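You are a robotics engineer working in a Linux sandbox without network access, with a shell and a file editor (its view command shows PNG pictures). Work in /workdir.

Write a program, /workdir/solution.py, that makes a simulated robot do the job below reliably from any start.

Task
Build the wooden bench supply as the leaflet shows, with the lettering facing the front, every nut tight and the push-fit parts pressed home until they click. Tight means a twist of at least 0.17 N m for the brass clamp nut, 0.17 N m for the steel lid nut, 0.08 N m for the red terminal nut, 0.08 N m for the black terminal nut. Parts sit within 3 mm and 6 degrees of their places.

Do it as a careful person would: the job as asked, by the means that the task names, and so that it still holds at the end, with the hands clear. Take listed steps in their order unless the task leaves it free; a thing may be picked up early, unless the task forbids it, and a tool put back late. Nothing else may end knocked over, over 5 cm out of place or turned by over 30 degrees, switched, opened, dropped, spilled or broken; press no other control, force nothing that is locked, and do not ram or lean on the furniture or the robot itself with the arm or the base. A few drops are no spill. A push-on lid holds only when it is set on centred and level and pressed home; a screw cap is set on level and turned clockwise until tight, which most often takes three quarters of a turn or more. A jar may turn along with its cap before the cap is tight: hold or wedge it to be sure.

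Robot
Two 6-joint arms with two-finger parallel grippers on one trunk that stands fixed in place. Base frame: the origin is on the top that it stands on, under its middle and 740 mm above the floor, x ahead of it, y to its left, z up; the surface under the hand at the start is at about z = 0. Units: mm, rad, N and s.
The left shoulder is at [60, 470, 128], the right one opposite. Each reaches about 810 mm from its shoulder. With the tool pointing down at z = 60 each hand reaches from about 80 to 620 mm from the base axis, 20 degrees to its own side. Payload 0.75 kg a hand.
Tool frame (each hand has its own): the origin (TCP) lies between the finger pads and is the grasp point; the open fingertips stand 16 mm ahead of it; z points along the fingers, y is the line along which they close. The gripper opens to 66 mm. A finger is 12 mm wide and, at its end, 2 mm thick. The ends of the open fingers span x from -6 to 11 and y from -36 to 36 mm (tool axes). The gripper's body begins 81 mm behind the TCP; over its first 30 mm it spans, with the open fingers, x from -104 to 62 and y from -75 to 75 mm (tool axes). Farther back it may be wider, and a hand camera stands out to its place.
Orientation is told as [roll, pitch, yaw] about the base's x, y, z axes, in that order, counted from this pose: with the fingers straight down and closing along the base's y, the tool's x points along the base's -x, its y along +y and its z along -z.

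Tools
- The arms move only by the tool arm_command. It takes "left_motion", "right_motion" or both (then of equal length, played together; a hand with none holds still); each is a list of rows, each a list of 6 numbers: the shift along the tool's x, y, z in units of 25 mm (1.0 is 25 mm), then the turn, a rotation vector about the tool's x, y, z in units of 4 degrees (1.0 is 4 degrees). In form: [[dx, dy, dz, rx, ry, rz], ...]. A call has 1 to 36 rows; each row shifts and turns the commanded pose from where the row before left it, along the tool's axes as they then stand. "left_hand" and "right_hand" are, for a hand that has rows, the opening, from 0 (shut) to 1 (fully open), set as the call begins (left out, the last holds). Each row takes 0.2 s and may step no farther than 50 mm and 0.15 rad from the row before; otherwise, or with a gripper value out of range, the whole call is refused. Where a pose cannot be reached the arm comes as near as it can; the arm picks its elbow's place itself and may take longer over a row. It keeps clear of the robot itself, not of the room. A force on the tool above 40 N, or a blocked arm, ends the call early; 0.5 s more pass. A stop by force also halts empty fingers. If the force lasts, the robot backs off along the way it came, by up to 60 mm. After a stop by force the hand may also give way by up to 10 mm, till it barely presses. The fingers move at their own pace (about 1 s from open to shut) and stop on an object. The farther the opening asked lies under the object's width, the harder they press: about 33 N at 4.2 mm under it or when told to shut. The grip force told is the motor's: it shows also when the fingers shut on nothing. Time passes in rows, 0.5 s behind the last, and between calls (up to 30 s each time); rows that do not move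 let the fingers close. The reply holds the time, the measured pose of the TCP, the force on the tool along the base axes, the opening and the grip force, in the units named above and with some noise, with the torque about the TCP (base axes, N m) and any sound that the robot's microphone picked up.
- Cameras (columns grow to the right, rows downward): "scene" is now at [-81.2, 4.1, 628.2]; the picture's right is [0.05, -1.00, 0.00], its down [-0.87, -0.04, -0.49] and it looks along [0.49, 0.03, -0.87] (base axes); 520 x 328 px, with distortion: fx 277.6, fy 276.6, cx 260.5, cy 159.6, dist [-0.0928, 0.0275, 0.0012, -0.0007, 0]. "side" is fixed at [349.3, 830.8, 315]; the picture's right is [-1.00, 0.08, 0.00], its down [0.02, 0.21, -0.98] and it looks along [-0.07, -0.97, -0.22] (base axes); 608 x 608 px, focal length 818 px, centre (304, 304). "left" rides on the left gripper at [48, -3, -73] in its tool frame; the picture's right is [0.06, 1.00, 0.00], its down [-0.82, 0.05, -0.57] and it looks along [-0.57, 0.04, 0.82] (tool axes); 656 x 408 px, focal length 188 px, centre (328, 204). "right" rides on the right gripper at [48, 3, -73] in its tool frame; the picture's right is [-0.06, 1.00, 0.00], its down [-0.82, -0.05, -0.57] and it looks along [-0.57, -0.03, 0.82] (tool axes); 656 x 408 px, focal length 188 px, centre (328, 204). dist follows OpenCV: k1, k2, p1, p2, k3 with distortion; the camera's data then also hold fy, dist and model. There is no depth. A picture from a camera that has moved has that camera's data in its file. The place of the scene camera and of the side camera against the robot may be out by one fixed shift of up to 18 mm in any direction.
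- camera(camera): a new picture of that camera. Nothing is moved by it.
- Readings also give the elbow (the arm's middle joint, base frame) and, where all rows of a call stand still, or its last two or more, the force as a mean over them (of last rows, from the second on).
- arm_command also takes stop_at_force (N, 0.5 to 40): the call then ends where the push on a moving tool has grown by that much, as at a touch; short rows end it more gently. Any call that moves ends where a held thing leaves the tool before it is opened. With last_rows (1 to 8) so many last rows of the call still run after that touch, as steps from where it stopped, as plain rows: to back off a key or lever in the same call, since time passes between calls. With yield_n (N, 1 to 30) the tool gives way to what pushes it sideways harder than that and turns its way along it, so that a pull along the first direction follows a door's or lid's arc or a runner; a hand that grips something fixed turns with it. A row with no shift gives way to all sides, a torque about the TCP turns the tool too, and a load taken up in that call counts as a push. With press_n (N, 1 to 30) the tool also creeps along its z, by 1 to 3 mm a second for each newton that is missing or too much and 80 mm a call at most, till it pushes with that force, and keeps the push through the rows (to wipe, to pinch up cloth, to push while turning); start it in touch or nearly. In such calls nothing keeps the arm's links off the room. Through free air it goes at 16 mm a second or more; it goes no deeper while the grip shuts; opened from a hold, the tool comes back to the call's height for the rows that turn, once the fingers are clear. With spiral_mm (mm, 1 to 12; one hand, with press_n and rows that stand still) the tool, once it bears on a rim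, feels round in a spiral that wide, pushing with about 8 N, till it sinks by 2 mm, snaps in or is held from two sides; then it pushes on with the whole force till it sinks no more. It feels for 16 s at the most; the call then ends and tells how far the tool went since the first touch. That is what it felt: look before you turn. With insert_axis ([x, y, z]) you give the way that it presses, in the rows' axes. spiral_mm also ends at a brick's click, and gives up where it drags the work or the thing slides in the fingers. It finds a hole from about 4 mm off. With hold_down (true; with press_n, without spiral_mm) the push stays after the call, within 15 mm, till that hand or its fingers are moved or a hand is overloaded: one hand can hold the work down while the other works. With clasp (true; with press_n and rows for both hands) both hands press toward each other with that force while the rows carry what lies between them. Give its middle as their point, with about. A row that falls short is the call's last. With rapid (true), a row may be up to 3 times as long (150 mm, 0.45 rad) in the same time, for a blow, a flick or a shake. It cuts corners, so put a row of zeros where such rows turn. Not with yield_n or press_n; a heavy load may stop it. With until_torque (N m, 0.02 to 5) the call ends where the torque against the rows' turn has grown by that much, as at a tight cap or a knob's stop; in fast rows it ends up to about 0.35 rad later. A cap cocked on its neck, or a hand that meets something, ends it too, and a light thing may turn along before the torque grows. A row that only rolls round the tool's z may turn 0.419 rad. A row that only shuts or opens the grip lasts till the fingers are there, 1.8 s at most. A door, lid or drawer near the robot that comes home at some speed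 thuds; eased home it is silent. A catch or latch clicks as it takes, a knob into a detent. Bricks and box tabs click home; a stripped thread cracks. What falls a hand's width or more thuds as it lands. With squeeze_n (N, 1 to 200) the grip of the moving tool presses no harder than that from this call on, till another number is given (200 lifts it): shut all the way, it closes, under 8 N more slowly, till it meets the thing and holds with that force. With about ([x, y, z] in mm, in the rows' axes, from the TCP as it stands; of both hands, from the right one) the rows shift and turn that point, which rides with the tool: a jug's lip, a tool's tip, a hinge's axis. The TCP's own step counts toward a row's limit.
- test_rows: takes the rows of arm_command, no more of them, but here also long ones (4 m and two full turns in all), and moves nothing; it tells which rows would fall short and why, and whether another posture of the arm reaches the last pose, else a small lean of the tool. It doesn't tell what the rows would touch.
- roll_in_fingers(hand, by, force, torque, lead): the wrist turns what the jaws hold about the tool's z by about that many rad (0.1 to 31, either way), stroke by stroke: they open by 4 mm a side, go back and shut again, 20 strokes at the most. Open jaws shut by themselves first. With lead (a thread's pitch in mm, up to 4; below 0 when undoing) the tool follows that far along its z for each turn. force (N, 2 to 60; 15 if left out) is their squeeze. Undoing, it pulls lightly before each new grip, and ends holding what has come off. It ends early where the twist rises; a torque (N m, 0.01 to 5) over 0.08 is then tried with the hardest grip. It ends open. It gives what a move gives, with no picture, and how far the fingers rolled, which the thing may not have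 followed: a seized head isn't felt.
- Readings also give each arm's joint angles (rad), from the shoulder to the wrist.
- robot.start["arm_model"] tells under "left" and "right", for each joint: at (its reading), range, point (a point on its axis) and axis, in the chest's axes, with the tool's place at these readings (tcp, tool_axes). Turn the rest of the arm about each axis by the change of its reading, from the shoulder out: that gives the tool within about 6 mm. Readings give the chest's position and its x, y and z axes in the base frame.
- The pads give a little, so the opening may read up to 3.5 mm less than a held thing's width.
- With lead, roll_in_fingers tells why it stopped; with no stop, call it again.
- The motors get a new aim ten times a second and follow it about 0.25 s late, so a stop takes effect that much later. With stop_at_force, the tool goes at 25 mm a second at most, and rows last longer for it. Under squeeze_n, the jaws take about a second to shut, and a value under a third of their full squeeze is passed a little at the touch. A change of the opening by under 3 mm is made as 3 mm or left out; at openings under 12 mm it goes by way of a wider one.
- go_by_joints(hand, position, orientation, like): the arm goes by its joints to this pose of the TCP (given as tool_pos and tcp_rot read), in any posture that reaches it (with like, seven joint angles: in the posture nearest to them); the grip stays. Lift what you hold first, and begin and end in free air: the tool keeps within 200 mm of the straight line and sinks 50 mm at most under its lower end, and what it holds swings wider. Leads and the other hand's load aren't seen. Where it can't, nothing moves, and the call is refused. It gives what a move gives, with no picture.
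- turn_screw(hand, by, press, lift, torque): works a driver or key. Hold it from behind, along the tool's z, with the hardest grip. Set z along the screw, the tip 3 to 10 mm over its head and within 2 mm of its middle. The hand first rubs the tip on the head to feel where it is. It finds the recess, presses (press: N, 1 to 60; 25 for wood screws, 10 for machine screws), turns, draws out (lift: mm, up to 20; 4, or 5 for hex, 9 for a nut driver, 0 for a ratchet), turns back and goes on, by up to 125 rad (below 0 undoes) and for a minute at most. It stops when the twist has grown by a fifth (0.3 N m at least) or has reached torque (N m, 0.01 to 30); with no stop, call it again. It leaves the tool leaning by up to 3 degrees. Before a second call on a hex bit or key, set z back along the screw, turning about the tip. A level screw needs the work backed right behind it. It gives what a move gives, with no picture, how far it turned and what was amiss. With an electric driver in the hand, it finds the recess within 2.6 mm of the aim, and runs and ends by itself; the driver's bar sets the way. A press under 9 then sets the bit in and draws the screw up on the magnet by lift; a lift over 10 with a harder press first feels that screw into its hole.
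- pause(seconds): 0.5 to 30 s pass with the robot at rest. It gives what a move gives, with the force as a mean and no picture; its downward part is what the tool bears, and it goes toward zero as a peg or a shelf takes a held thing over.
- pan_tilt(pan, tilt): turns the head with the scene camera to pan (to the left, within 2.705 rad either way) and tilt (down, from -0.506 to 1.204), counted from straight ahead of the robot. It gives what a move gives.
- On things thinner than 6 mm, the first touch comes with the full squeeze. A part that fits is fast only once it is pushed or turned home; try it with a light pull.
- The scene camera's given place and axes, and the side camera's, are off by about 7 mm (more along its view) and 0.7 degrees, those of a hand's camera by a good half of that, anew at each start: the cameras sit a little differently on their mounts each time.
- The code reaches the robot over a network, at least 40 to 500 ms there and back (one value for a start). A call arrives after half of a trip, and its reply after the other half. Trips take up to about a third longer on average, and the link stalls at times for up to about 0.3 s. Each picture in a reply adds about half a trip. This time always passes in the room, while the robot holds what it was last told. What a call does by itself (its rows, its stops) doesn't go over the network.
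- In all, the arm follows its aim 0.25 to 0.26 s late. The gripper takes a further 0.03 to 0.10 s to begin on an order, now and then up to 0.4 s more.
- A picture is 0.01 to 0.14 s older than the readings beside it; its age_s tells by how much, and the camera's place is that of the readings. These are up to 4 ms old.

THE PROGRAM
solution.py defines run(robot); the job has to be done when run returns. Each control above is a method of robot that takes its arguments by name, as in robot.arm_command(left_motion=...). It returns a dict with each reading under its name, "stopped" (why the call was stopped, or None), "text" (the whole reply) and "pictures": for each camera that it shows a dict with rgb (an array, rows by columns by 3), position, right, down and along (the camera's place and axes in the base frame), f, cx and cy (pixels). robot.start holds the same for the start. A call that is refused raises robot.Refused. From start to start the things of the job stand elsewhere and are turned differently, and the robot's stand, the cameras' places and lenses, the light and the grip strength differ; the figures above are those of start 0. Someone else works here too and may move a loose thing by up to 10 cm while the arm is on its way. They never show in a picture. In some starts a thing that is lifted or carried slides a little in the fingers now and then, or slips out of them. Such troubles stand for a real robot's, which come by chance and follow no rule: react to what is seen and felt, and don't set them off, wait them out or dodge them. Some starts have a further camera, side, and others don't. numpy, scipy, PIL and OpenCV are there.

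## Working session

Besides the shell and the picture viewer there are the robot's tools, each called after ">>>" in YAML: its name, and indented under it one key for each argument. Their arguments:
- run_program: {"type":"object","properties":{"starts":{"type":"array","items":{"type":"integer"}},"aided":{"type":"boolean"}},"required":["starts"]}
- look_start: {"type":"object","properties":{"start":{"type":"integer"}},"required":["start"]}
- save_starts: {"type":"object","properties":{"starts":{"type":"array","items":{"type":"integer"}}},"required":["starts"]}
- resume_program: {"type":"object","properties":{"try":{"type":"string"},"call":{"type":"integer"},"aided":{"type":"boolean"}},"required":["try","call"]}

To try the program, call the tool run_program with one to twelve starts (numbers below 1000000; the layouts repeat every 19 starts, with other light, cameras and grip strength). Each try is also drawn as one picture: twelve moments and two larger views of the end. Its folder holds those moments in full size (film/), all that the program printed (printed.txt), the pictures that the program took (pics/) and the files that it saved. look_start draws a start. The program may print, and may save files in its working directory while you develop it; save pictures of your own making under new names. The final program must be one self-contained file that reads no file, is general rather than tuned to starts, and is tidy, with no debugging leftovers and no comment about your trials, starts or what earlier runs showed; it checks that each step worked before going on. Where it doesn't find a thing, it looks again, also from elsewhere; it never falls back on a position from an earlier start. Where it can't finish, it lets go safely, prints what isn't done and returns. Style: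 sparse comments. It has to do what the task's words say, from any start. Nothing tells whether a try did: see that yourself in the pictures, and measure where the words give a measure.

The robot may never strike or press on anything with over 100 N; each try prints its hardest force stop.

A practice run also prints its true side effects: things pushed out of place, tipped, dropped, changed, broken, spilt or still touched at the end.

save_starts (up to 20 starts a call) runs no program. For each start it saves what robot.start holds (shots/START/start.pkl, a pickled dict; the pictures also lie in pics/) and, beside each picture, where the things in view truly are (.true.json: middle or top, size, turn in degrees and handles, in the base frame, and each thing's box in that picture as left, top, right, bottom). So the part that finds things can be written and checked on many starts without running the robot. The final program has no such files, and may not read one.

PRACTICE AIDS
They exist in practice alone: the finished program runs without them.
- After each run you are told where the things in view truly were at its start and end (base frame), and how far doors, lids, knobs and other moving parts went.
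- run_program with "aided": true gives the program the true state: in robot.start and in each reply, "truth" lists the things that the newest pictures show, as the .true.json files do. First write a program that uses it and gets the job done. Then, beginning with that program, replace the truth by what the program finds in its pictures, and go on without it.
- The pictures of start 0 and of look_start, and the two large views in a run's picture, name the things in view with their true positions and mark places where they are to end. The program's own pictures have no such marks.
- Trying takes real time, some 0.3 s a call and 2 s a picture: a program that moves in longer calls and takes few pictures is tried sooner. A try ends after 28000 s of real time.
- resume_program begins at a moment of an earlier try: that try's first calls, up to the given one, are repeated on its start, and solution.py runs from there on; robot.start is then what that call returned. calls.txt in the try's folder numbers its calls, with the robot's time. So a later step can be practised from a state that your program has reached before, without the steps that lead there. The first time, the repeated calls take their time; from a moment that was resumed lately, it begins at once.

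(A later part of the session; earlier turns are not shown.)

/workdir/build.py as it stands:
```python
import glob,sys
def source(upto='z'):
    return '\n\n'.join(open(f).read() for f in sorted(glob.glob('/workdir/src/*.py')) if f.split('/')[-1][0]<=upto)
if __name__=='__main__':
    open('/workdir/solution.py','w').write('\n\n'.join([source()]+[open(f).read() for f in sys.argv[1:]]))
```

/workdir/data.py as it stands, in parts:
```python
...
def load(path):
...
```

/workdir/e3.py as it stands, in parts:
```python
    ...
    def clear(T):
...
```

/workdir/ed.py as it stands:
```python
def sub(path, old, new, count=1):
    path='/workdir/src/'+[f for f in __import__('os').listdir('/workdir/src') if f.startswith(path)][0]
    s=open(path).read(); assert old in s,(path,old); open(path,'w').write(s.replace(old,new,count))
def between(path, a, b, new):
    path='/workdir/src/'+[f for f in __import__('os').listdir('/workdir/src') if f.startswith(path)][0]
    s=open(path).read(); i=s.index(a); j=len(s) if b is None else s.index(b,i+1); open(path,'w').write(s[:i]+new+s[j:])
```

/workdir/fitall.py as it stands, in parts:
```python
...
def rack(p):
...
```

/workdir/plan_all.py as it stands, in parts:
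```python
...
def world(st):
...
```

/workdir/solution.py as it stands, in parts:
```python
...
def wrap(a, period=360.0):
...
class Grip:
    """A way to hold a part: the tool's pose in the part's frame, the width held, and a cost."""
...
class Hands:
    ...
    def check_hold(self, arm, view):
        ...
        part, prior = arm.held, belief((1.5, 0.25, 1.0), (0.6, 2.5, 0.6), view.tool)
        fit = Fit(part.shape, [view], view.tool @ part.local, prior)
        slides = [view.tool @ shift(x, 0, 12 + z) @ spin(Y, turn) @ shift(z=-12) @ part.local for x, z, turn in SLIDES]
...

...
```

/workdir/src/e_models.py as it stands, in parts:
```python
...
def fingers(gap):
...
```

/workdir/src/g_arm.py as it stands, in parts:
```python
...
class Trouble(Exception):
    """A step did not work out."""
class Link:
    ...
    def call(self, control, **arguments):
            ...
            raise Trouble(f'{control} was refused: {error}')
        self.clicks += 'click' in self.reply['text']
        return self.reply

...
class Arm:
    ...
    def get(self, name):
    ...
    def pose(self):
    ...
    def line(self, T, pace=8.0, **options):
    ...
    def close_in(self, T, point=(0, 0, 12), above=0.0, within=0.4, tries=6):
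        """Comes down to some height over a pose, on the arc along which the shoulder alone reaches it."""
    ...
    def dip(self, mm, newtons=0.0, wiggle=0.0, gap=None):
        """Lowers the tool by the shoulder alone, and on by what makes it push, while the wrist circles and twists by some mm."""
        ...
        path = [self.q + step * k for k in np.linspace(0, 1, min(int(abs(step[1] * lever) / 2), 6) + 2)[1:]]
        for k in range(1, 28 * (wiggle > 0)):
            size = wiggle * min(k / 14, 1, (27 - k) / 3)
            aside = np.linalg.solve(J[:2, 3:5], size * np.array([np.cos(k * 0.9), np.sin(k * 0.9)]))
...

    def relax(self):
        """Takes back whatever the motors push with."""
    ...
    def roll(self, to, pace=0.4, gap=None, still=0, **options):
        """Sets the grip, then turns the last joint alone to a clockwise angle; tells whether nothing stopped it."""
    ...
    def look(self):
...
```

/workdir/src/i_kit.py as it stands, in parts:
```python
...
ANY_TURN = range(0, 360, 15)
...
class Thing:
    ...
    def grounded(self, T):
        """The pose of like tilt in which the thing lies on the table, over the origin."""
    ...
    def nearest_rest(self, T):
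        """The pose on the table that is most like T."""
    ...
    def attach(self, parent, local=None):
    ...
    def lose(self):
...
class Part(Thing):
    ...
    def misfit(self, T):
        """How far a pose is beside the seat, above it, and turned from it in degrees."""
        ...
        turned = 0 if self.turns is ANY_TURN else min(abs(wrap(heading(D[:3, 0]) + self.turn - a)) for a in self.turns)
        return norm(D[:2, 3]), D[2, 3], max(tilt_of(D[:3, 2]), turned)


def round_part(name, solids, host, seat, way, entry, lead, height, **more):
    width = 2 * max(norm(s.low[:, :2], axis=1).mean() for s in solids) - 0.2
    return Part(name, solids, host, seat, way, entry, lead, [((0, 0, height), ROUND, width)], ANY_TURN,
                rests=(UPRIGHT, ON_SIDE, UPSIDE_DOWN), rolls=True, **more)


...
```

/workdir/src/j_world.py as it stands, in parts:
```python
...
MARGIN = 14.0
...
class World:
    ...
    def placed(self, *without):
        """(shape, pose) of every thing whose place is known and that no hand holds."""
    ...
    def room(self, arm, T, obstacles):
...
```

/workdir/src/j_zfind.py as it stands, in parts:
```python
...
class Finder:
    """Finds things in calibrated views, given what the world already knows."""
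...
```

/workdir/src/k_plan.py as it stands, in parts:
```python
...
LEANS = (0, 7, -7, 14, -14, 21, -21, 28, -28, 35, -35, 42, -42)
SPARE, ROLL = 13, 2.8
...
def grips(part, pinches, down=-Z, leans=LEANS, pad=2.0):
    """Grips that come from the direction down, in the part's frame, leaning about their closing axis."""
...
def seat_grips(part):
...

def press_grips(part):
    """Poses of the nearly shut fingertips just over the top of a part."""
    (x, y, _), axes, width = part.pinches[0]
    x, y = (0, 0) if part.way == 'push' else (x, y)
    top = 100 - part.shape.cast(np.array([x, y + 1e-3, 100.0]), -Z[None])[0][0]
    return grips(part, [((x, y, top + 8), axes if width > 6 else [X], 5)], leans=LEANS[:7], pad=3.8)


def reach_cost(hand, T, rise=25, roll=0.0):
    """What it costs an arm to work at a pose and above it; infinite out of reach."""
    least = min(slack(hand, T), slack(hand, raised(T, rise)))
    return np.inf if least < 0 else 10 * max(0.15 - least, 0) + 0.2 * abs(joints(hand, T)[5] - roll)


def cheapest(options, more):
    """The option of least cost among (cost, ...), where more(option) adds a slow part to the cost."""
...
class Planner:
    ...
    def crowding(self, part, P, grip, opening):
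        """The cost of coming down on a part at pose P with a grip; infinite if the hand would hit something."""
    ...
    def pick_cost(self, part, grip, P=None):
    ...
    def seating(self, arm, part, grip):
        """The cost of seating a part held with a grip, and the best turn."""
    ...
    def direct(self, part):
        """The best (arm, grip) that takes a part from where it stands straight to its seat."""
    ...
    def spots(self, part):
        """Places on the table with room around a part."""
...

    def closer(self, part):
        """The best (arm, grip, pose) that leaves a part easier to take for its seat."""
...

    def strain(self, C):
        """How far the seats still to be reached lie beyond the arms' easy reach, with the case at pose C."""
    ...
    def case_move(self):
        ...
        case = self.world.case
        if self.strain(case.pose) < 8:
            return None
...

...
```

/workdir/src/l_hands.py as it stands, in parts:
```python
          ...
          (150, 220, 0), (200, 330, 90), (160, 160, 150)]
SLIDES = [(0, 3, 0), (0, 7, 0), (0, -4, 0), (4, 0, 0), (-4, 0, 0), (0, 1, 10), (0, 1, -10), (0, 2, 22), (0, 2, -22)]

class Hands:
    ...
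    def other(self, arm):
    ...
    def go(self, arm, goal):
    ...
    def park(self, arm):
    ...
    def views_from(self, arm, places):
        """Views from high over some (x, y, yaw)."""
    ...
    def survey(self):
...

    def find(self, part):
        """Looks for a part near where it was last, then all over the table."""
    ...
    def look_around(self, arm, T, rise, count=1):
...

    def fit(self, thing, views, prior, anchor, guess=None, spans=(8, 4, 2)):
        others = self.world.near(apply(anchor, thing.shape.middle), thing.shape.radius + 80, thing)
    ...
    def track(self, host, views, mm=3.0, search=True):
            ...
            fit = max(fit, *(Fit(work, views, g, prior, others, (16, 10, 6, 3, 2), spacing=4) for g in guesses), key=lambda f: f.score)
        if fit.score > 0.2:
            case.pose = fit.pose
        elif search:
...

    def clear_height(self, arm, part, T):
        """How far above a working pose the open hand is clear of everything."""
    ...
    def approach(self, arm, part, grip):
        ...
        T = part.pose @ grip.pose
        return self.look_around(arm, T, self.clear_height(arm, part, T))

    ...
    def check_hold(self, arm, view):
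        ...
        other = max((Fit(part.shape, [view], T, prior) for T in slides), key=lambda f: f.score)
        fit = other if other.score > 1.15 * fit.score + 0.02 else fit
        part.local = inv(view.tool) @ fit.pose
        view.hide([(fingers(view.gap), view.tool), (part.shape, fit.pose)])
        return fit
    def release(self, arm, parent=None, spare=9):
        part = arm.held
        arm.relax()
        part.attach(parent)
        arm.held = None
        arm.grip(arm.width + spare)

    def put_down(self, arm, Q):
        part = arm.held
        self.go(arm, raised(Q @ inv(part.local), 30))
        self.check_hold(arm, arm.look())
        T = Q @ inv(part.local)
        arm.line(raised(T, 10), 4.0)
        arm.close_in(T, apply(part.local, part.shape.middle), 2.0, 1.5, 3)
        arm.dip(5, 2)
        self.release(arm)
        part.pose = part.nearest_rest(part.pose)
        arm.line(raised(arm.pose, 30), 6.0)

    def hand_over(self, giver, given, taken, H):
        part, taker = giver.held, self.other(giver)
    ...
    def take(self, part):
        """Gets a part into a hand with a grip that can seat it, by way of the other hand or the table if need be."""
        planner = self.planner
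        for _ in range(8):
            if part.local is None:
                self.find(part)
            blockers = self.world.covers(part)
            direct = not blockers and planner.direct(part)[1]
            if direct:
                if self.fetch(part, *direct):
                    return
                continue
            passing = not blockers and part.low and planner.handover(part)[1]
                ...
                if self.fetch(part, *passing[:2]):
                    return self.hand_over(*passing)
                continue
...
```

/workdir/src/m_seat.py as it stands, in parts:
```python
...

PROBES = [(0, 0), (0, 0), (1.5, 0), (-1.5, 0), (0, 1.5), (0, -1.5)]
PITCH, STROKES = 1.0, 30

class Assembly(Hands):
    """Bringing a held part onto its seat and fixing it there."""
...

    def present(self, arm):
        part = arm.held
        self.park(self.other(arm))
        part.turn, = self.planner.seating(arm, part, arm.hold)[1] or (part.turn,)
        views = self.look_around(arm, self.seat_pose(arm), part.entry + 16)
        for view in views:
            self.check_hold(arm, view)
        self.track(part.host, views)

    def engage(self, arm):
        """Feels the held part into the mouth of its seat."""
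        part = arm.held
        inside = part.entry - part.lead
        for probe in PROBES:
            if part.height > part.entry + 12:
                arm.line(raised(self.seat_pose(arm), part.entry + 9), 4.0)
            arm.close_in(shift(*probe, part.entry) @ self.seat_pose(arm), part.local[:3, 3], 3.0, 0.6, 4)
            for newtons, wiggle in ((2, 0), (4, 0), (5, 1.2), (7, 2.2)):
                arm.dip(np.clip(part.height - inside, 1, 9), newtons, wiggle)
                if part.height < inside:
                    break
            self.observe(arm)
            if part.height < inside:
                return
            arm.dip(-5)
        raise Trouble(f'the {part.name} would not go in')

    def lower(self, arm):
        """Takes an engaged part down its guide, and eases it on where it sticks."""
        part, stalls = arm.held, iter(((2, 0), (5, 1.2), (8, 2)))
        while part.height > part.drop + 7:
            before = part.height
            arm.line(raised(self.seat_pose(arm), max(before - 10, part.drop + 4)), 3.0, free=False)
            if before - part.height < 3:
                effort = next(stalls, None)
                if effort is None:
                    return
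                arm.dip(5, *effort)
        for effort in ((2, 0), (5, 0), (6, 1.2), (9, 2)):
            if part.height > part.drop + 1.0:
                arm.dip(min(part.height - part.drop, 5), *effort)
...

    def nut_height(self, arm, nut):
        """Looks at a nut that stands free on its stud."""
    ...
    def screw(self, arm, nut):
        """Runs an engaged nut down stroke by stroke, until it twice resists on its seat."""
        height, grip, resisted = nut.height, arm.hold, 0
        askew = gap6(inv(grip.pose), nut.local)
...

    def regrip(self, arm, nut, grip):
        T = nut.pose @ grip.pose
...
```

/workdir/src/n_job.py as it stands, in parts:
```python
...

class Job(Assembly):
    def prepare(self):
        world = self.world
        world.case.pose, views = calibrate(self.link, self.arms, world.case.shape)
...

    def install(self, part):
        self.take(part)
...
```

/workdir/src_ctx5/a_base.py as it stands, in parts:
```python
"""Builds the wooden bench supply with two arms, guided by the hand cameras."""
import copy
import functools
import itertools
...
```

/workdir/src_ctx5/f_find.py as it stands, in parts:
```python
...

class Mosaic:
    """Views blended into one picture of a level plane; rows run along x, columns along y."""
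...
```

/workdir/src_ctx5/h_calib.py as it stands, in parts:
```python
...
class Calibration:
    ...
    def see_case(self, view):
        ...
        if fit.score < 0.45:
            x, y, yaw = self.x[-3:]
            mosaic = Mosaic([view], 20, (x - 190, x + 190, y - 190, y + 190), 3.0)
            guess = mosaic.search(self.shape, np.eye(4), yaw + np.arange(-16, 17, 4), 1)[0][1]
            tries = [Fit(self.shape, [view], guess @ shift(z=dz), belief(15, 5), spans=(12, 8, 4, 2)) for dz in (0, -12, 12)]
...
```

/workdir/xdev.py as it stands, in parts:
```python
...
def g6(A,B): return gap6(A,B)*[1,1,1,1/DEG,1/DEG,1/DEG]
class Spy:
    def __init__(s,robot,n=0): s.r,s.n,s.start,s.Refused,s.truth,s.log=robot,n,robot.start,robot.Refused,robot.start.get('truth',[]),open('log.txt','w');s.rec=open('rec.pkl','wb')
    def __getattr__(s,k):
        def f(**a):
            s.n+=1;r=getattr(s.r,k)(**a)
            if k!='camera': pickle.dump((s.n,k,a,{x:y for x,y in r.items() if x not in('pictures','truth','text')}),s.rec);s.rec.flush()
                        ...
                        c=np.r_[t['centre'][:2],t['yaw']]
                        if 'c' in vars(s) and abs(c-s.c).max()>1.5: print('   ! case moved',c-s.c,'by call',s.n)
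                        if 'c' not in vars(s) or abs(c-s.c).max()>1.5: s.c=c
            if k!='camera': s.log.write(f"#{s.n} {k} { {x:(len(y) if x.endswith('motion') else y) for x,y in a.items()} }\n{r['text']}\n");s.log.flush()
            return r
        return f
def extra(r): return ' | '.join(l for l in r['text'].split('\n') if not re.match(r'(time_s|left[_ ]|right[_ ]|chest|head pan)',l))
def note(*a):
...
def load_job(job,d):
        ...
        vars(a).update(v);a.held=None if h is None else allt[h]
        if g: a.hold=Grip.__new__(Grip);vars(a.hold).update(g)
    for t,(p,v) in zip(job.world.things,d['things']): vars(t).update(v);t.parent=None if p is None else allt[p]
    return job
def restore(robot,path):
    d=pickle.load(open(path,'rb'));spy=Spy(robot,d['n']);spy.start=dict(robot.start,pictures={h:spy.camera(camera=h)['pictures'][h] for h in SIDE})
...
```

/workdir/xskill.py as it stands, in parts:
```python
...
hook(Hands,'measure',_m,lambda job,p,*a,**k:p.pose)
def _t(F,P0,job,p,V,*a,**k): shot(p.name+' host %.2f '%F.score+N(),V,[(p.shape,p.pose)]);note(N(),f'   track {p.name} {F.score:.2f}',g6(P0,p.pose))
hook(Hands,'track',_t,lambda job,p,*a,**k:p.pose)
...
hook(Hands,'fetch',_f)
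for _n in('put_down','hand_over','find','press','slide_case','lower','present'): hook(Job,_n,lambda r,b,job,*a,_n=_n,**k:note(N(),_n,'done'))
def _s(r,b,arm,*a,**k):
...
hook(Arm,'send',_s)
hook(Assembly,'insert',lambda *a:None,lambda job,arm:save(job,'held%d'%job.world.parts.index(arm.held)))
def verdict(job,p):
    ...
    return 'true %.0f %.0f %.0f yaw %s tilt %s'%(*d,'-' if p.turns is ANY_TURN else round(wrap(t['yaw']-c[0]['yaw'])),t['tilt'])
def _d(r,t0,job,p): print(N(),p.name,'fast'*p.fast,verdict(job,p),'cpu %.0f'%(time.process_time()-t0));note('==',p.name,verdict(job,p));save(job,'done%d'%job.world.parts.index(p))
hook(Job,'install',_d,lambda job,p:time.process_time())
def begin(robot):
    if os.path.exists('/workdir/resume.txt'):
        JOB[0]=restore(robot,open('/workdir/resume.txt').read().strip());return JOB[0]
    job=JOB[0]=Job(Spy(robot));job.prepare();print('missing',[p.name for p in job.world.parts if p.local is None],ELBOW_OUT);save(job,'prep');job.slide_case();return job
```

```bash
cd /workdir && rm -f resume.txt && cp -r src src_ctx6 && cat > /tmp/p1.py <<'EOF'
import sys; sys.path.insert(0,'/workdir')
from ed import *
sub('a_','import copy\n','import contextlib\nimport copy\n')
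sub('g_',"self.clicks += 'click' in self.reply['text']","self.clicks += any(sound in self.reply['text'] for sound in ('click', 'snap'))")
sub('g_',"""        for k in range(1, 28 * (wiggle > 0)):
            size = wiggle * min(k / 14, 1, (27 - k) / 3)""","""        for k in range(1, 22 * (wiggle > 0)):
            size = wiggle * min(k / 11, 1, (21 - k) / 3)""")
sub('i_',"""        return norm(D[:2, 3]), D[2, 3], max(tilt_of(D[:3, 2]), turned)
""","""        return norm(D[:2, 3]), D[2, 3], max(tilt_of(D[:3, 2]), turned)

    @property
    def engaged(self):
        \"\"\"Whether the part stands in the mouth of its seat or deeper, with no hand on it.\"\"\"
        aside, high, turned = self.misfit(self.pose)
        return not isinstance(self.parent, Arm) and aside < 4 and high < self.entry and turned < 12
""")
between('k_','def press_grips','def reach_cost','''def press_grips(part):
    """Poses of the nearly shut fingertips just over the top of a part, at its higher end unless it is a push fit."""
    (x, y, _), axes, width = part.pinches[0]
    if part.way == 'push':
        x, y = 0, 0
    else:
        x = np.copysign(0.6 * part.shape.corners[:, 0].max(), (inv(part.seated) @ part.pose)[2, 0])
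        y *= part.name == 'lid'
    top = 100 - part.shape.cast(np.array([x, y + 1e-3, 100.0]), -Z[None])[0][0]
    return grips(part, [((x, y, top + 8), axes if part.way == 'push' else [X, Y][:1 + (width > 6)], 5)], leans=LEANS[:7], pad=3.8)


''')
sub('k_',"""    def closer(self, part):""","""    def resting(self, arm):
        \"\"\"The best pose for laying down the part that an arm holds, as it is held.\"\"\"
        part = arm.held
        rests = [*part.rests, part.grounded(part.pose)]
        places = [(cost + 10 * (rest is rests[-1]), spot @ spin(Z, yaw) @ rest)
                  for cost, spot in self.spots(part) for yaw in range(0, 360, 45) for rest in rests]
        if not part.rests:
            places += [(0, self.world.rack.pose @ part.racked @ spin(Z, yaw)) for yaw in (0, 180)]
        options = [(cost + reach_cost(arm.hand, Q @ inv(part.local)), Q) for cost, Q in places]
        return cheapest(options, lambda Q: self.pick_cost(part, arm.hold, Q))[1]

    def closer(self, part):""")
sub('k_',"""        if self.strain(case.pose) < 8:""","""        if self.strain(case.pose) < 8 or self.world.part('lid').done:""")

sub('l_',"SLIDES = [","""BESIDE = [(-40, 45), (-40, -45), (-55, 0), (-25, 70), (-25, -70), (55, 0)]
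WIDE = [(0, 105), (0, -105), (40, 90), (40, -90)]
SLIDES = [""")
between('l_','    def find(self, part):','    def fit(self','''    def views_around(self, point):
        """Views by the nearer free hand of the surroundings of a point."""
        arm = min((arm for arm in self.arms if not arm.held), key=lambda arm: norm(point - shoulder(arm.hand)))
        places = np.array([(-60, 70), (-60, -70), (50, -70), (50, 70), (0, 0)]) + point[:2]
        return self.views_from(arm, [(x, y, 0) for x, y in np.clip(places, (130, -400), (440, 400))])

    def find(self, part):
        """Looks for a part near where it was last, then all over the table."""
        if part.last_seen is not None:
            point = apply(part.last_seen, part.shape.middle)
            Finder(self.world, self.views_around(point), square(point, 190)).find(part)
        if part.local is None:
            Finder(self.world, self.survey()).find(part)
        if part.local is None:
            raise Trouble(f'the {part.name} was not found')

    def find_case(self):
        case, work = self.world.case, self.world.work()
        views = self.views_around(case.middle)
        yaws = heading(case.pose[:3, 0]) + np.arange(-48, 49, 6)
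        guesses = [T for _, T in Mosaic(views, 40, square(case.middle, 240), 3.0).search(work, np.eye(4), yaws, 4)]
        prior = belief((20, 20, 1.5), (0.5, 0.5, 15))
        fit = max((Fit(work, views, T, prior, (), (16, 10, 6, 3, 2), spacing=4) for T in [case.pose, *guesses]), key=lambda f: f.score)
        if fit.score > 0.22:
            case.pose = fit.pose

    def look_beside(self, arm, T, rise):
        """Views from beside a working pose; from farther out if the hand holds something large."""
        views, obstacles = [], self.world.placed()
        places, count = (WIDE, 2) if arm.held and arm.held.shape.radius > 100 else (BESIDE, 1)
        flat = lean(T[:3, 2], -Z) @ T[:3, :3]
        for more, aside in itertools.product((15, 45, 80), places):
            eye = frame(T[:3, 3] + flat[:, :2] @ aside + Z * (rise + more), T)
            if len(views) < count and slack(arm.hand, eye) > 0 and self.world.room(arm, eye, obstacles) > MARGIN:
                self.go(arm, eye)
                views.append(arm.look())
        return views

    def look_down(self, arm, T, rise):
        self.go(arm, within_reach(arm.hand, raised(T, rise)))
        return arm.look()

''')
between('l_','''        if fit.score > 0.2:
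            case.pose = fit.pose''','    def clear_height','''        if fit.score > 0.2 and fit.count > 60:
            case.pose = fit.pose
        elif search:
            self.find_case()
            raise Trouble('the case was not seen where it had been')
        if host is not case:
            case.pose = self.fit(host, views, belief(0.8, 0.4), host.pose, spans=(3, 2)).pose @ inv(host.local)
        return fit

''')
sub('l_',"""        return self.look_around(arm, T, self.clear_height(arm, part, T))""","""        rise = self.clear_height(arm, part, T)
        return self.look_beside(arm, T, rise) + [self.look_down(arm, T, rise)]""")
sub('l_',"""        fit = other if other.score > 1.15 * fit.score + 0.02 else fit
        part.local = inv(view.tool) @ fit.pose
        view.hide([(fingers(view.gap), view.tool), (part.shape, fit.pose)])""","""        trust = min(fit.score / 0.45, 1) ** 2
        if other.score > 1.15 * fit.score + 0.04:
            fit, trust = other, 1
        part.local = nudge(part.local, trust * gap6(part.local, inv(view.tool) @ fit.pose))
        view.hide([(fingers(view.gap), view.tool), (part.shape, view.tool @ part.local)])""")
sub('l_',"""    def hand_over(self""","""    def stow(self, arm):
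        plan = self.planner.resting(arm)
        if not plan:
            raise Trouble(f'no place was found for the {arm.held.name}')
        self.park(self.other(arm))
        self.put_down(arm, *plan)

    def hand_over(self""")
sub('l_',"""        self.go(arm, raised(Q @ inv(part.local), 30))
        self.check_hold(arm, arm.look())
""","""        self.check_hold(arm, self.look_down(arm, Q @ inv(part.local), 30))
""")
sub('l_',"""        part.pose = part.nearest_rest(part.pose)
""","""        part.pose = part.nearest_rest(part.pose) if part.rests else Q
""")
between('l_','''        """Gets a part into a hand''','''            blockers = self.world''','''        """Gets a part into a hand with a grip that can seat it, by way of the other hand or the table if need be."""
        planner = self.planner
        for _ in range(10):
            for arm in self.arms:
                if arm.held is part and arm.hold in seat_grips(part):
                    return arm
                if arm.held:
                    self.stow(arm)
            if part.local is None:
                self.find(part)
''')
sub('l_',"""                if self.fetch(part, *direct):
                    return
                continue""","""                self.fetch(part, *direct)
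                continue""")
sub('l_',"return self.hand_over(*passing)","self.hand_over(*passing)")
sub('f_','class Mosaic:','''def square(point, reach):
    return point[0] - reach, point[0] + reach, point[1] - reach, point[1] + reach


class Mosaic:''')
sub('h_',"""            x, y, yaw = self.x[-3:]
            mosaic = Mosaic([view], 20, (x - 190, x + 190, y - 190, y + 190), 3.0)
            guess = mosaic.search(self.shape, np.eye(4), yaw + np""","""            mosaic = Mosaic([view], 20, square(self.x[-3:], 190), 3.0)
            guess = mosaic.search(self.shape, np.eye(4), self.x[-1] + np""")

between('m_','PROBES =','class Assembly','''PROBES = [(0, 0), (0, 0), *circle(0, 0, 1.4, 6), (0, 0), *circle(0, 0, 2.6, 9)]
EFFORTS = [(2, 0), (4, 0), (5, 1.2), (8, 2), (11, 2)]
PITCH, STROKES = 1.0, 26


''')
between('m_','    def present','    def nut_height','''    def present(self, arm):
        """Brings the held part over its seat, with a first look at the work from a safe height."""
        part = arm.held
        self.park(self.other(arm))
        part.turn, = self.planner.seating(arm, part, arm.hold)[1] or (part.turn,)
        bottom = apply(part.seated, part.shape.corners)[:, 2].min()
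        views = self.look_beside(arm, self.seat_pose(arm), max(part.entry + 16, self.world.case.top - bottom))
        for view in views:
            self.check_hold(arm, view)
        if views:
            self.track(self.world.case, views)
        views.append(self.look_down(arm, self.seat_pose(arm), part.entry + 16))
        self.check_hold(arm, views[-1])
        self.track(part.host, views, search=len(views) == 1)

    def engage(self, arm):
        """Feels the held part into the mouth of its seat."""
        part = arm.held
        inside = part.entry - part.lead
        arm.line(raised(self.seat_pose(arm), part.entry + 9), 4.0)
        for k, probe in enumerate(PROBES):
            arm.close_in(shift(*probe, part.entry) @ self.seat_pose(arm), part.local[:3, 3], 3.0, 0.6, 7)
            arm.dip(np.clip(part.height - inside, 1, 9), 2)
            for mm, newtons, wiggle in ((0.5, 2.5, 2.5), (2, 5, 0), (2, 6, 2))[:3 if k % 3 == 1 else 2]:
                if part.height > inside:
                    arm.dip(mm, newtons, wiggle)
            if part.height < inside or k % 3 == 0:
                self.observe(arm)
            if part.height < inside:
                return
            arm.dip(-5)
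        raise Trouble(f'the {part.name} would not go in')

    def lower(self, arm):
        """Takes an engaged part down its guide, and eases it on where it sticks."""
        part, stalls = arm.held, 0
        while part.height > part.drop + 1.0 and stalls < len(EFFORTS):
            before = part.height
            if before > part.drop + 7 and stalls < 2:
                arm.line(raised(self.seat_pose(arm), max(before - 10, part.drop + 4)), 3.0, free=False)
                stalls = 1
            else:
                arm.dip(min(before - part.drop, 6), *EFFORTS[stalls])
            stalls = 0 if before - part.height > 4 else stalls + 1

    def push(self, arm, part, travel, most):
        """Pushes harder and harder, until the part clicks, the fingers slide or the force is at its limit."""
        clicks = self.link.clicks
        for newtons, wiggle in ((5, 0), (10, 0), (13, 1), (18, 0), (23, 0), (27, 0), (31, 0), (36, 0), (42, 0), (50, 0)):
            if self.link.clicks > clicks or arm.get('ft_force')[2] > most or travel() < -2:
                break
            if not arm.dip(np.clip(travel(), 0, 2 if newtons > 5 else 8), newtons, wiggle):
                break
        part.fast = self.link.clicks > clicks

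    def let_go(self, arm):
        part = arm.held
        self.release(arm, part.host)
        part.pose = raised(part.seated, 0 if part.fast or part.drop else max(part.height, 0))
        arm.line(raised(arm.pose, 30), 6.0)

    def press(self, part, most):
        """Presses a part down with the fingertips; returns the arm that did it."""
        options = [(g.cost + reach_cost(arm.hand, part.pose @ g.pose), arm, g) for arm in self.arms for g in press_grips(part)]
        plan = cheapest(options, lambda arm, g: self.planner.crowding(part, part.pose, g, g.width))[1]
        if not plan:
            raise Trouble(f'the {part.name} cannot be pressed')
        arm, grip = plan
        self.track(part.host, self.approach(arm, part, grip))
        arm.grip(grip.width)
        arm.line(raised(part.pose @ grip.pose, 8), 6.0)
        arm.close_in(part.pose @ grip.pose, within=0.8, tries=4)
        bottom = (part.seated @ grip.pose)[2, 3] - 3.5
        self.push(arm, part, lambda: max(arm.pose[2, 3] - bottom, 0), most)
        arm.relax()
        arm.line(raised(arm.pose, 30), 6.0)
        return arm

    def inspect(self, arm, part):
        """Sees how a part lies on its host."""
        arm.grip(66)
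        views = [arm.look()]
        self.track(part.host, views, 2.0, search=False)
        prior = belief((1.5, 1.5, 3), (2, 2, 0.1 if part.turns is ANY_TURN else 2))
        guesses = [raised(part.seated, z) for z in {0, 3, 7, round(part.height)}]
        fit = max((self.fit(part, views, prior, g, spans=(6, 3, 2)) for g in guesses), key=lambda f: f.score)
        part.pose = fit.pose
        return fit

    def secure(self, arm, part):
        """Presses a part that was let go, until it is heard or seen to be home."""
        for presses, (mm, degrees) in enumerate(((1.8, 2.4), (2.6, 4.5), (2.6, 4.5))):
            if part.fast:
                return
            self.inspect(arm, part)
            if not part.engaged:
                part.lose()
                raise Trouble(f'the {part.name} is not on its seat')
            _, high, turned = part.misfit(part.pose)
            if high < mm and turned < degrees and (part.way == 'set' or presses == 2):
                return
            if presses < 2:
                arm = self.press(part, (12 if part.way == 'set' else 29) + 8 * presses)
        if not part.fast:
            raise Trouble(f'the {part.name} did not go home')

''')
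between('m_','''            arm.relax()
            arm.roll(-ROLL''','    def regrip','''            arm.relax()
            if tight:
                arm.grip(grip.width + 8)
                if resisted:
                    return arm.line(raised(arm.pose, 30), 6.0)
            arm.roll(-ROLL, gap=grip.width + 8)
            height = self.nut_height(arm, nut)
            resisted = tight and height < 1.8
            self.regrip(arm, nut, grip)
        raise Trouble(f'the {nut.name} did not come tight')

''')
sub('m_',"height, grip, resisted = nut.height, arm.hold, 0","height, grip, resisted = nut.height, arm.hold, False")
between('n_','    def install',None,'''    def fit_part(self, part):
        if part.local is None:
            self.find(part)
        clicks = self.link.clicks
        plan = part.engaged and part.way != 'push' and self.planner.direct(part)[1]
        if plan:
            arm, grip = plan
            self.track(part.host, self.approach(arm, part, grip))
            self.pick(arm, part, grip)
        else:
            if not any(arm.held for arm in self.arms):
                self.slide_case()
            arm = self.take(part)
            self.present(arm)
            clicks = self.link.clicks
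            self.engage(arm)
        if part.way == 'screw':
            return self.screw(arm, part)
        part.fast = self.link.clicks > clicks
        if part.way == 'set':
            self.lower(arm)
        elif not part.fast:
            self.push(arm, part, lambda: part.height, 24)
        self.let_go(arm)
        self.secure(arm, part)

    def back_off(self):
        for arm in self.arms:
            with contextlib.suppress(Trouble):
                if arm.pose[2, 3] < 150:
                    arm.relax()
                    arm.line(within_reach(arm.hand, raised(arm.pose, 40)), 6.0)

    def install(self, part):
        """Fits a part, and tries again from whatever state a mishap leaves."""
        for attempt in range(ATTEMPTS):
            try:
                if attempt % 3 == 2 and isinstance(part.parent, Arm):
                    self.stow(part.parent)
                self.fit_part(part)
                part.attach(part.host, part.seat @ spin(Z, part.turn))
                part.done = True
                return
            except Trouble as trouble:
                print(f'While fitting the {part.name}: {trouble}.')
                self.back_off()
        raise Trouble(f'the {part.name} could not be fitted')

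    def finish(self):
        """Lays down what the hands still hold and takes them clear."""
        self.back_off()
        for arm in self.arms:
            with contextlib.suppress(Trouble):
                if arm.held:
                    self.stow(arm)
                self.park(arm)
        left = [part.name for part in self.world.parts if not part.done]
        print('Not done: ' + ', '.join(left) + '.' if left else 'The bench supply is built.')


def run(robot):
    job = Job(robot)
    try:
        job.prepare()
        for part in job.world.parts:
            job.install(part)
    except Trouble as trouble:
        print(f'Stopped: {trouble}.')
    finally:
        job.finish()
''')
sub('n_','''

class Job''','''
ATTEMPTS = 7


class Job''')
EOF
python3 /tmp/p1.py && sed -n 1,40p src/c_shape.py && cat src/n_job.py | head -30
```

```text
# ---------------------------------------------------------------- solid shapes

FILM = 0.004


class Solid:
    """A convex prism between two matching outlines; a decal is one of no thickness."""

    def __init__(self, low, high, colour, smooth=False, decal=False, weight=1.0):
        self.low, self.high = np.array(low, float), np.array(high, float)
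        self.colour, self.smooth, self.decal, self.weight = colour, smooth, decal, weight

    def moved(self, T):
        return Solid(apply(T, self.low), apply(T, self.high), self.colour, self.smooth, self.decal, self.weight)


def prism(outline, z0, z1, colour, top=None, **kind):
    top = outline if top is None else top
    return Solid(np.c_[outline, np.full(len(outline), z0)], np.c_[top, np.full(len(top), z1)], colour, **kind)


def rectangle(x0, x1, y0, y1):
    return [(x0, y0), (x1, y0), (x1, y1), (x0, y1)]


def circle(x, y, r, n=20):
    a = np.arange(n) * 2 * np.pi / n
    return np.c_[np.cos(a), np.sin(a)] * r * (1 + 3.3 / n ** 2) + (x, y)


def box(x0, x1, y0, y1, z0, z1, colour, **kind):
    return prism(rectangle(x0, x1, y0, y1), z0, z1, colour, **kind)


def rod(x, y, r, z0, z1, colour, top=None, n=20, **kind):
    return prism(circle(x, y, r, n), z0, z1, colour, circle(x, y, top or r, n), smooth=True, **kind)


def decal(outline, z, colour, layer=1, **kind):
    return prism(outline, z - FILM, z + layer * FILM, colour, decal=True, **kind)
# ---------------------------------------------------------------- the job

ATTEMPTS = 7


class Job(Assembly):
    def prepare(self):
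        world = self.world
        world.case.pose, views = calibrate(self.link, self.arms, world.case.shape)
        views += self.survey()
        for arm in self.arms:
            own = [view for view in views if view.arm is arm]
            gains = white_balance(own)
            arm.gains = arm.gains * gains
            for view in own:
                view.balance(gains)
        ELBOW_OUT['right'] = max(ELBOW_OUT['right'], wall_distance(views) - 560)
        world.add_fixture('leaflet', leaflet_solids(Mosaic(views, 0)))
        Finder(world, views).find_all()

    def fit_part(self, part):
        if part.local is None:
            self.find(part)
        clicks = self.link.clicks
        plan = part.engaged and part.way != 'push' and self.planner.direct(part)[1]
        if plan:
            arm, grip = plan
            self.track(part.host, self.approach(arm, part, grip))
            self.pick(arm, part, grip)
        else:
```

```bash
cd /workdir && cat > /tmp/p2.py <<'EOF'
import sys; sys.path.insert(0,'/workdir')
from ed import *
sub('i_',"and high < self.entry and","and -5 < high < self.entry and")
sub('n_',"""            self.pick(arm, part, grip)
""","""            self.pick(arm, part, grip)
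            part.turn = min(part.turns, key=lambda turn: abs(wrap(heading((inv(part.host.pose) @ part.pose)[:3, 0]) - turn)))
""")
between('m_','''        bottom = apply(part.seated, part.shape.corners)''','    def engage','''        rise, views = part.entry + 16, []
        safe = self.world.case.top - apply(part.seated, part.shape.corners)[:, 2].min()
        for height in (safe, rise)[safe < rise + 20:]:
            for view in self.look_beside(arm, self.seat_pose(arm), height):
                self.check_hold(arm, view)
                views.append(view)
            if views:
                self.track(self.world.case, views)
        views.append(self.look_down(arm, self.seat_pose(arm), rise))
        self.check_hold(arm, views[-1])
        self.track(part.host, views[-3 if part.name == 'lid' else -2:], search=len(views) == 1)

''')
between('l_','''        fit = Fit(part.shape, [view], view.tool @ part.local, prior)''','''        part.local = nudge(''','''        fit, still = (Fit(part.shape, [view], view.tool @ part.local, prior * k) for k in (1, 400))
        slides = [view.tool @ shift(x, 0, 12 + z) @ spin(Y, turn) @ shift(z=-12) @ part.local for x, z, turn in SLIDES]
        slid = max(fit, *(Fit(part.shape, [view], T, prior) for T in slides), key=lambda f: f.score)
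        trust = 1 if fit.score > 1.15 * still.score + 0.04 else min(fit.score / 0.45, 1) ** 2
        if slid.score > 1.15 * max(fit.score, still.score) + 0.04:
            fit, trust = slid, 1
''')
s=open('/workdir/xdev.py').read()
s=s.replace("r'(time_s|left[_ ]|right[_ ]|chest|head pan)',l))","r'(time_s|left[_ ]|right[_ ]|chest|head pan|stops so far|$)',l))")
s=s.replace("        if g: a.hold=Grip.__new__(Grip);vars(a.hold).update(g)\n","""        if g:
            a.hold=Grip.__new__(Grip);vars(a.hold).update(g)
            if h is not None and hasattr(allt[h],'seat'): a.hold=next((k for k in seat_grips(allt[h]) if np.allclose(k.pose,a.hold.pose)),a.hold)
""")
s=s.replace("            s.n+=1;r=getattr","            if time.time()>LIMIT[0]: raise Overtime()\n            s.n+=1;r=getattr").replace("class Spy:","class Overtime(Exception): pass\nLIMIT=[1e18]\nclass Spy:")
s=s.replace("print('   ! case moved',c-s.c,'by call',s.n)","note('   ! case moved',c-s.c,'by call',s.n);abs(c-s.c).max()>8 and print('   ! case moved',c-s.c,'by call',s.n)")
s=s.replace("            if k!='camera': s.log","            if re.search('crack|thud',r['text']): print('  #',s.n,extra(r)[-60:])\n            if k!='camera': s.log")
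open('/workdir/xdev.py','w').write(s)
s=open('/workdir/xskill.py').read()
s=s.replace("hook(Assembly,'insert',lambda *a:None,lambda job,arm:save(job,'held%d'%job.world.parts.index(arm.held)))","""hook(Assembly,'present',lambda *a:None,lambda job,arm:save(job,'held%d'%job.world.parts.index(arm.held)))
import collections
STAT=collections.Counter()
for _c,_n in((Job,'put_down'),(Job,'find'),(Job,'press'),(Job,'find_case'),(Job,'stroke'),(Job,'tighten'),(Job,'fetch')): hook(_c,_n,lambda *a,**k:None,lambda *a,_n=_n,**k:STAT.update([_n]))
hook(Arm,'close_in',lambda r,b,arm,T,*a,**k:a[1:2]==(3.0,) and STAT.update(['probe']))""")
s=s.replace("'find','press','slide_case'","'find','find_case','press'")
s=s.replace("""note(N(),f'   track {p.name} {F.score:.2f}',g6(P0,p.pose))""","""note(N(),f'   track {p.name} {F.score:.2f} n{F.count:.0f}',g6(P0,p.pose))""")
i=s.index('def _d(');j=s.index('def begin')
s=s[:i]+'''def _d(r,t0,job,p):
    line=' '.join([N(),p.name,'snap'*p.fast,verdict(job,p),'%.0fs'%(time.time()-t0),*(f'{k}{v}' for k,v in STAT.items() if v>1 or k not in('fetch','probe'))]);STAT.clear()
    print(line,file=open('sum.txt','a'));note('==',line);save(job,'done%d'%job.world.parts.index(p))
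hook(Job,'install',_d,lambda job,p:time.time())
_fit=Job.fit_part
def _fp(job,p):
    try: return _fit(job,p)
    except Trouble as e: note(N(),'TROUBLE',e);print(N(),p.name,'TROUBLE',e,file=open('sum.txt','a'));raise
Job.fit_part=_fp
'''+s[j:].replace(";job.slide_case();return job",";return job")
open('/workdir/xskill.py','w').write(s)
open('/workdir/e8.py','w').write('''ATTEMPTS=3
def run(robot):
    t0=time.time();job=begin(robot);m=re.search(r'start(\\d+)',os.getcwd());n=int(m[1]) if m else int(robot.start['left_tool_pos'][0]*10)
    late=n%2==1 and not os.path.exists('/workdir/resume.txt');print('late'*late,os.getcwd())
    for k,p in enumerate(job.world.parts):
        if not p.done and not(late and 0<k<6):
            LIMIT[0]=min(time.time()+1200,t0+3300)
            try: job.install(p)
            except Exception as e:
                print(N(),p.name,type(e).__name__,'' if isinstance(e,(Trouble,Overtime)) else traceback.format_exc()[-500:]);STAT.clear()
                if time.time()>t0+3200 or k in(0,3,8): return
                LIMIT[0]=1e18;job.finish()
''')
EOF
python3 /tmp/p2.py && python3 build.py xdev.py xskill.py e8.py && python3 -c "
import runpy;runpy.run_path('solution.py')" && python3 -m pyflakes solution.py 2>&1 | head; free -m
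```

```text
python3.13: No module named pyflakes
               total        used        free      shared  buff/cache   available
Mem:            3984         384        3527          13         297        3600
Swap:              0           0           0
```

```bash
cd /workdir && cat > lint.py <<'EOF'
import ast,builtins,sys,re
from build import source
src=source() if len(sys.argv)<2 else open(sys.argv[1]).read()
t=ast.parse(src)
defined=set(dir(builtins));attrs=set();used=set();uattr=set()
for n in ast.walk(t):
    if isinstance(n,(ast.FunctionDef,ast.ClassDef)): defined.add(n.name);attrs.add(n.name)
    elif isinstance(n,ast.Name): (defined if isinstance(n.ctx,ast.Store) else used).add(n.id)
    elif isinstance(n,ast.arg): defined.add(n.arg)
    elif isinstance(n,ast.alias): defined.add(n.asname or n.name)
    elif isinstance(n,ast.ExceptHandler) and n.name: defined.add(n.name)
    elif isinstance(n,ast.Attribute):
        if isinstance(n.ctx,ast.Store): attrs.add(n.attr)
        else:
            uattr.add(n.attr)
            if isinstance(n.value,ast.Name) and n.value.id in('self','arm','part','nut','world','planner','job','giver','taker','case'): used.add('.'+n.attr)
print('undefined',[u for u in used if (u[1:] not in attrs|defined if u[0]=='.' else u not in defined)])
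print('unused',[a for a in attrs if a not in used and a not in uattr and not a.startswith('__')])
print('long',[len(l) for l in src.split('\n') if len(l)>140], 'lines',src.count('\n'))
EOF
python3 lint.py; cat > off.py <<'EOF'
import pickle,os,sys
from build import source
exec(source()+open('/workdir/xdev.py').read())
class Dummy:
    Refused=RuntimeError
    start=pickle.load(open('/workdir/shots/0/start.pkl','rb'))
def offline(path): return load_job(Job(Dummy()),pickle.load(open(path,'rb')))
EOF
cat > /tmp/t.py <<'EOF'
import sys;sys.path.insert(0,'/workdir')
from off import *
for k in (3,4,5,6,8):
    job=offline(f'/workdir/runs/030_start8/ck_held{k}.pkl');arm=[a for a in job.arms if a.held][0];t=time.time();p=arm.held
    r=job.planner.resting(arm);print(p.name,arm.hold in seat_grips(p),r and (r[0][:3,3],tilt_of(r[0][:3,2])),time.time()-t)
job=offline('/workdir/runs/030_start8/ck_held2.pkl')
for a in job.arms: a.held=None
for p in job.world.parts:
    p.attach(p.host,p.seat@spin(Y,2))
    if p.way!='screw':
        options = [(g.cost + reach_cost(arm.hand, p.pose @ g.pose), arm, g) for arm in job.arms for g in press_grips(p)]
        c,plan = cheapest(options, lambda arm, g: job.planner.crowding(p, p.pose, g, g.width));print(p.name,p.engaged,round(c,1),plan and plan[1].point)
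    p.attach(p.host,p.seat);p.done=True
EOF
python3 /tmp/t.py
```

```text
undefined []
unused ['run', 'on_level']
long [141] lines 2248
board True (array([350. , 420. ,   1.6]), np.float64(0.0)) 0.11125659942626953
heat sink True (array([90.3, 80.6,  5.4]), np.float64(2.941217641395558)) 0.12376856803894043
capacitor True (array([110.4,  80.2,   5.1]), np.float64(1.9600914902106443)) 0.07750058174133301
back panel True (array([460.1, 139.3,   4.7]), np.float64(0.5341270672775663)) 0.025969982147216797
lid True None 0.006518840789794922
transformer True 1.6 [-17.1   0.   38. ]
disc True 0.4 [-13.    0.   10.2]
board True 0.1 [-31.2   0.    8. ]
heat sink True 0.2 [ 0.  0. 38.]
capacitor True 0.0 [ 0.  0. 38.]
back panel True 0.3 [-41.7   0.   68. ]
front panel True 0.2 [-41.7   0.   68. ]
lid True 0.1 [-45.   34.5   8. ]
outlet True 0.1 [ 0.  0. 16.]
voltmeter True 0.1 [ 0.   0.  16.7]
switch True 0.1 [ 0.   0.  18.1]
knob True 0.0 [ 0.  0. 25.]
```

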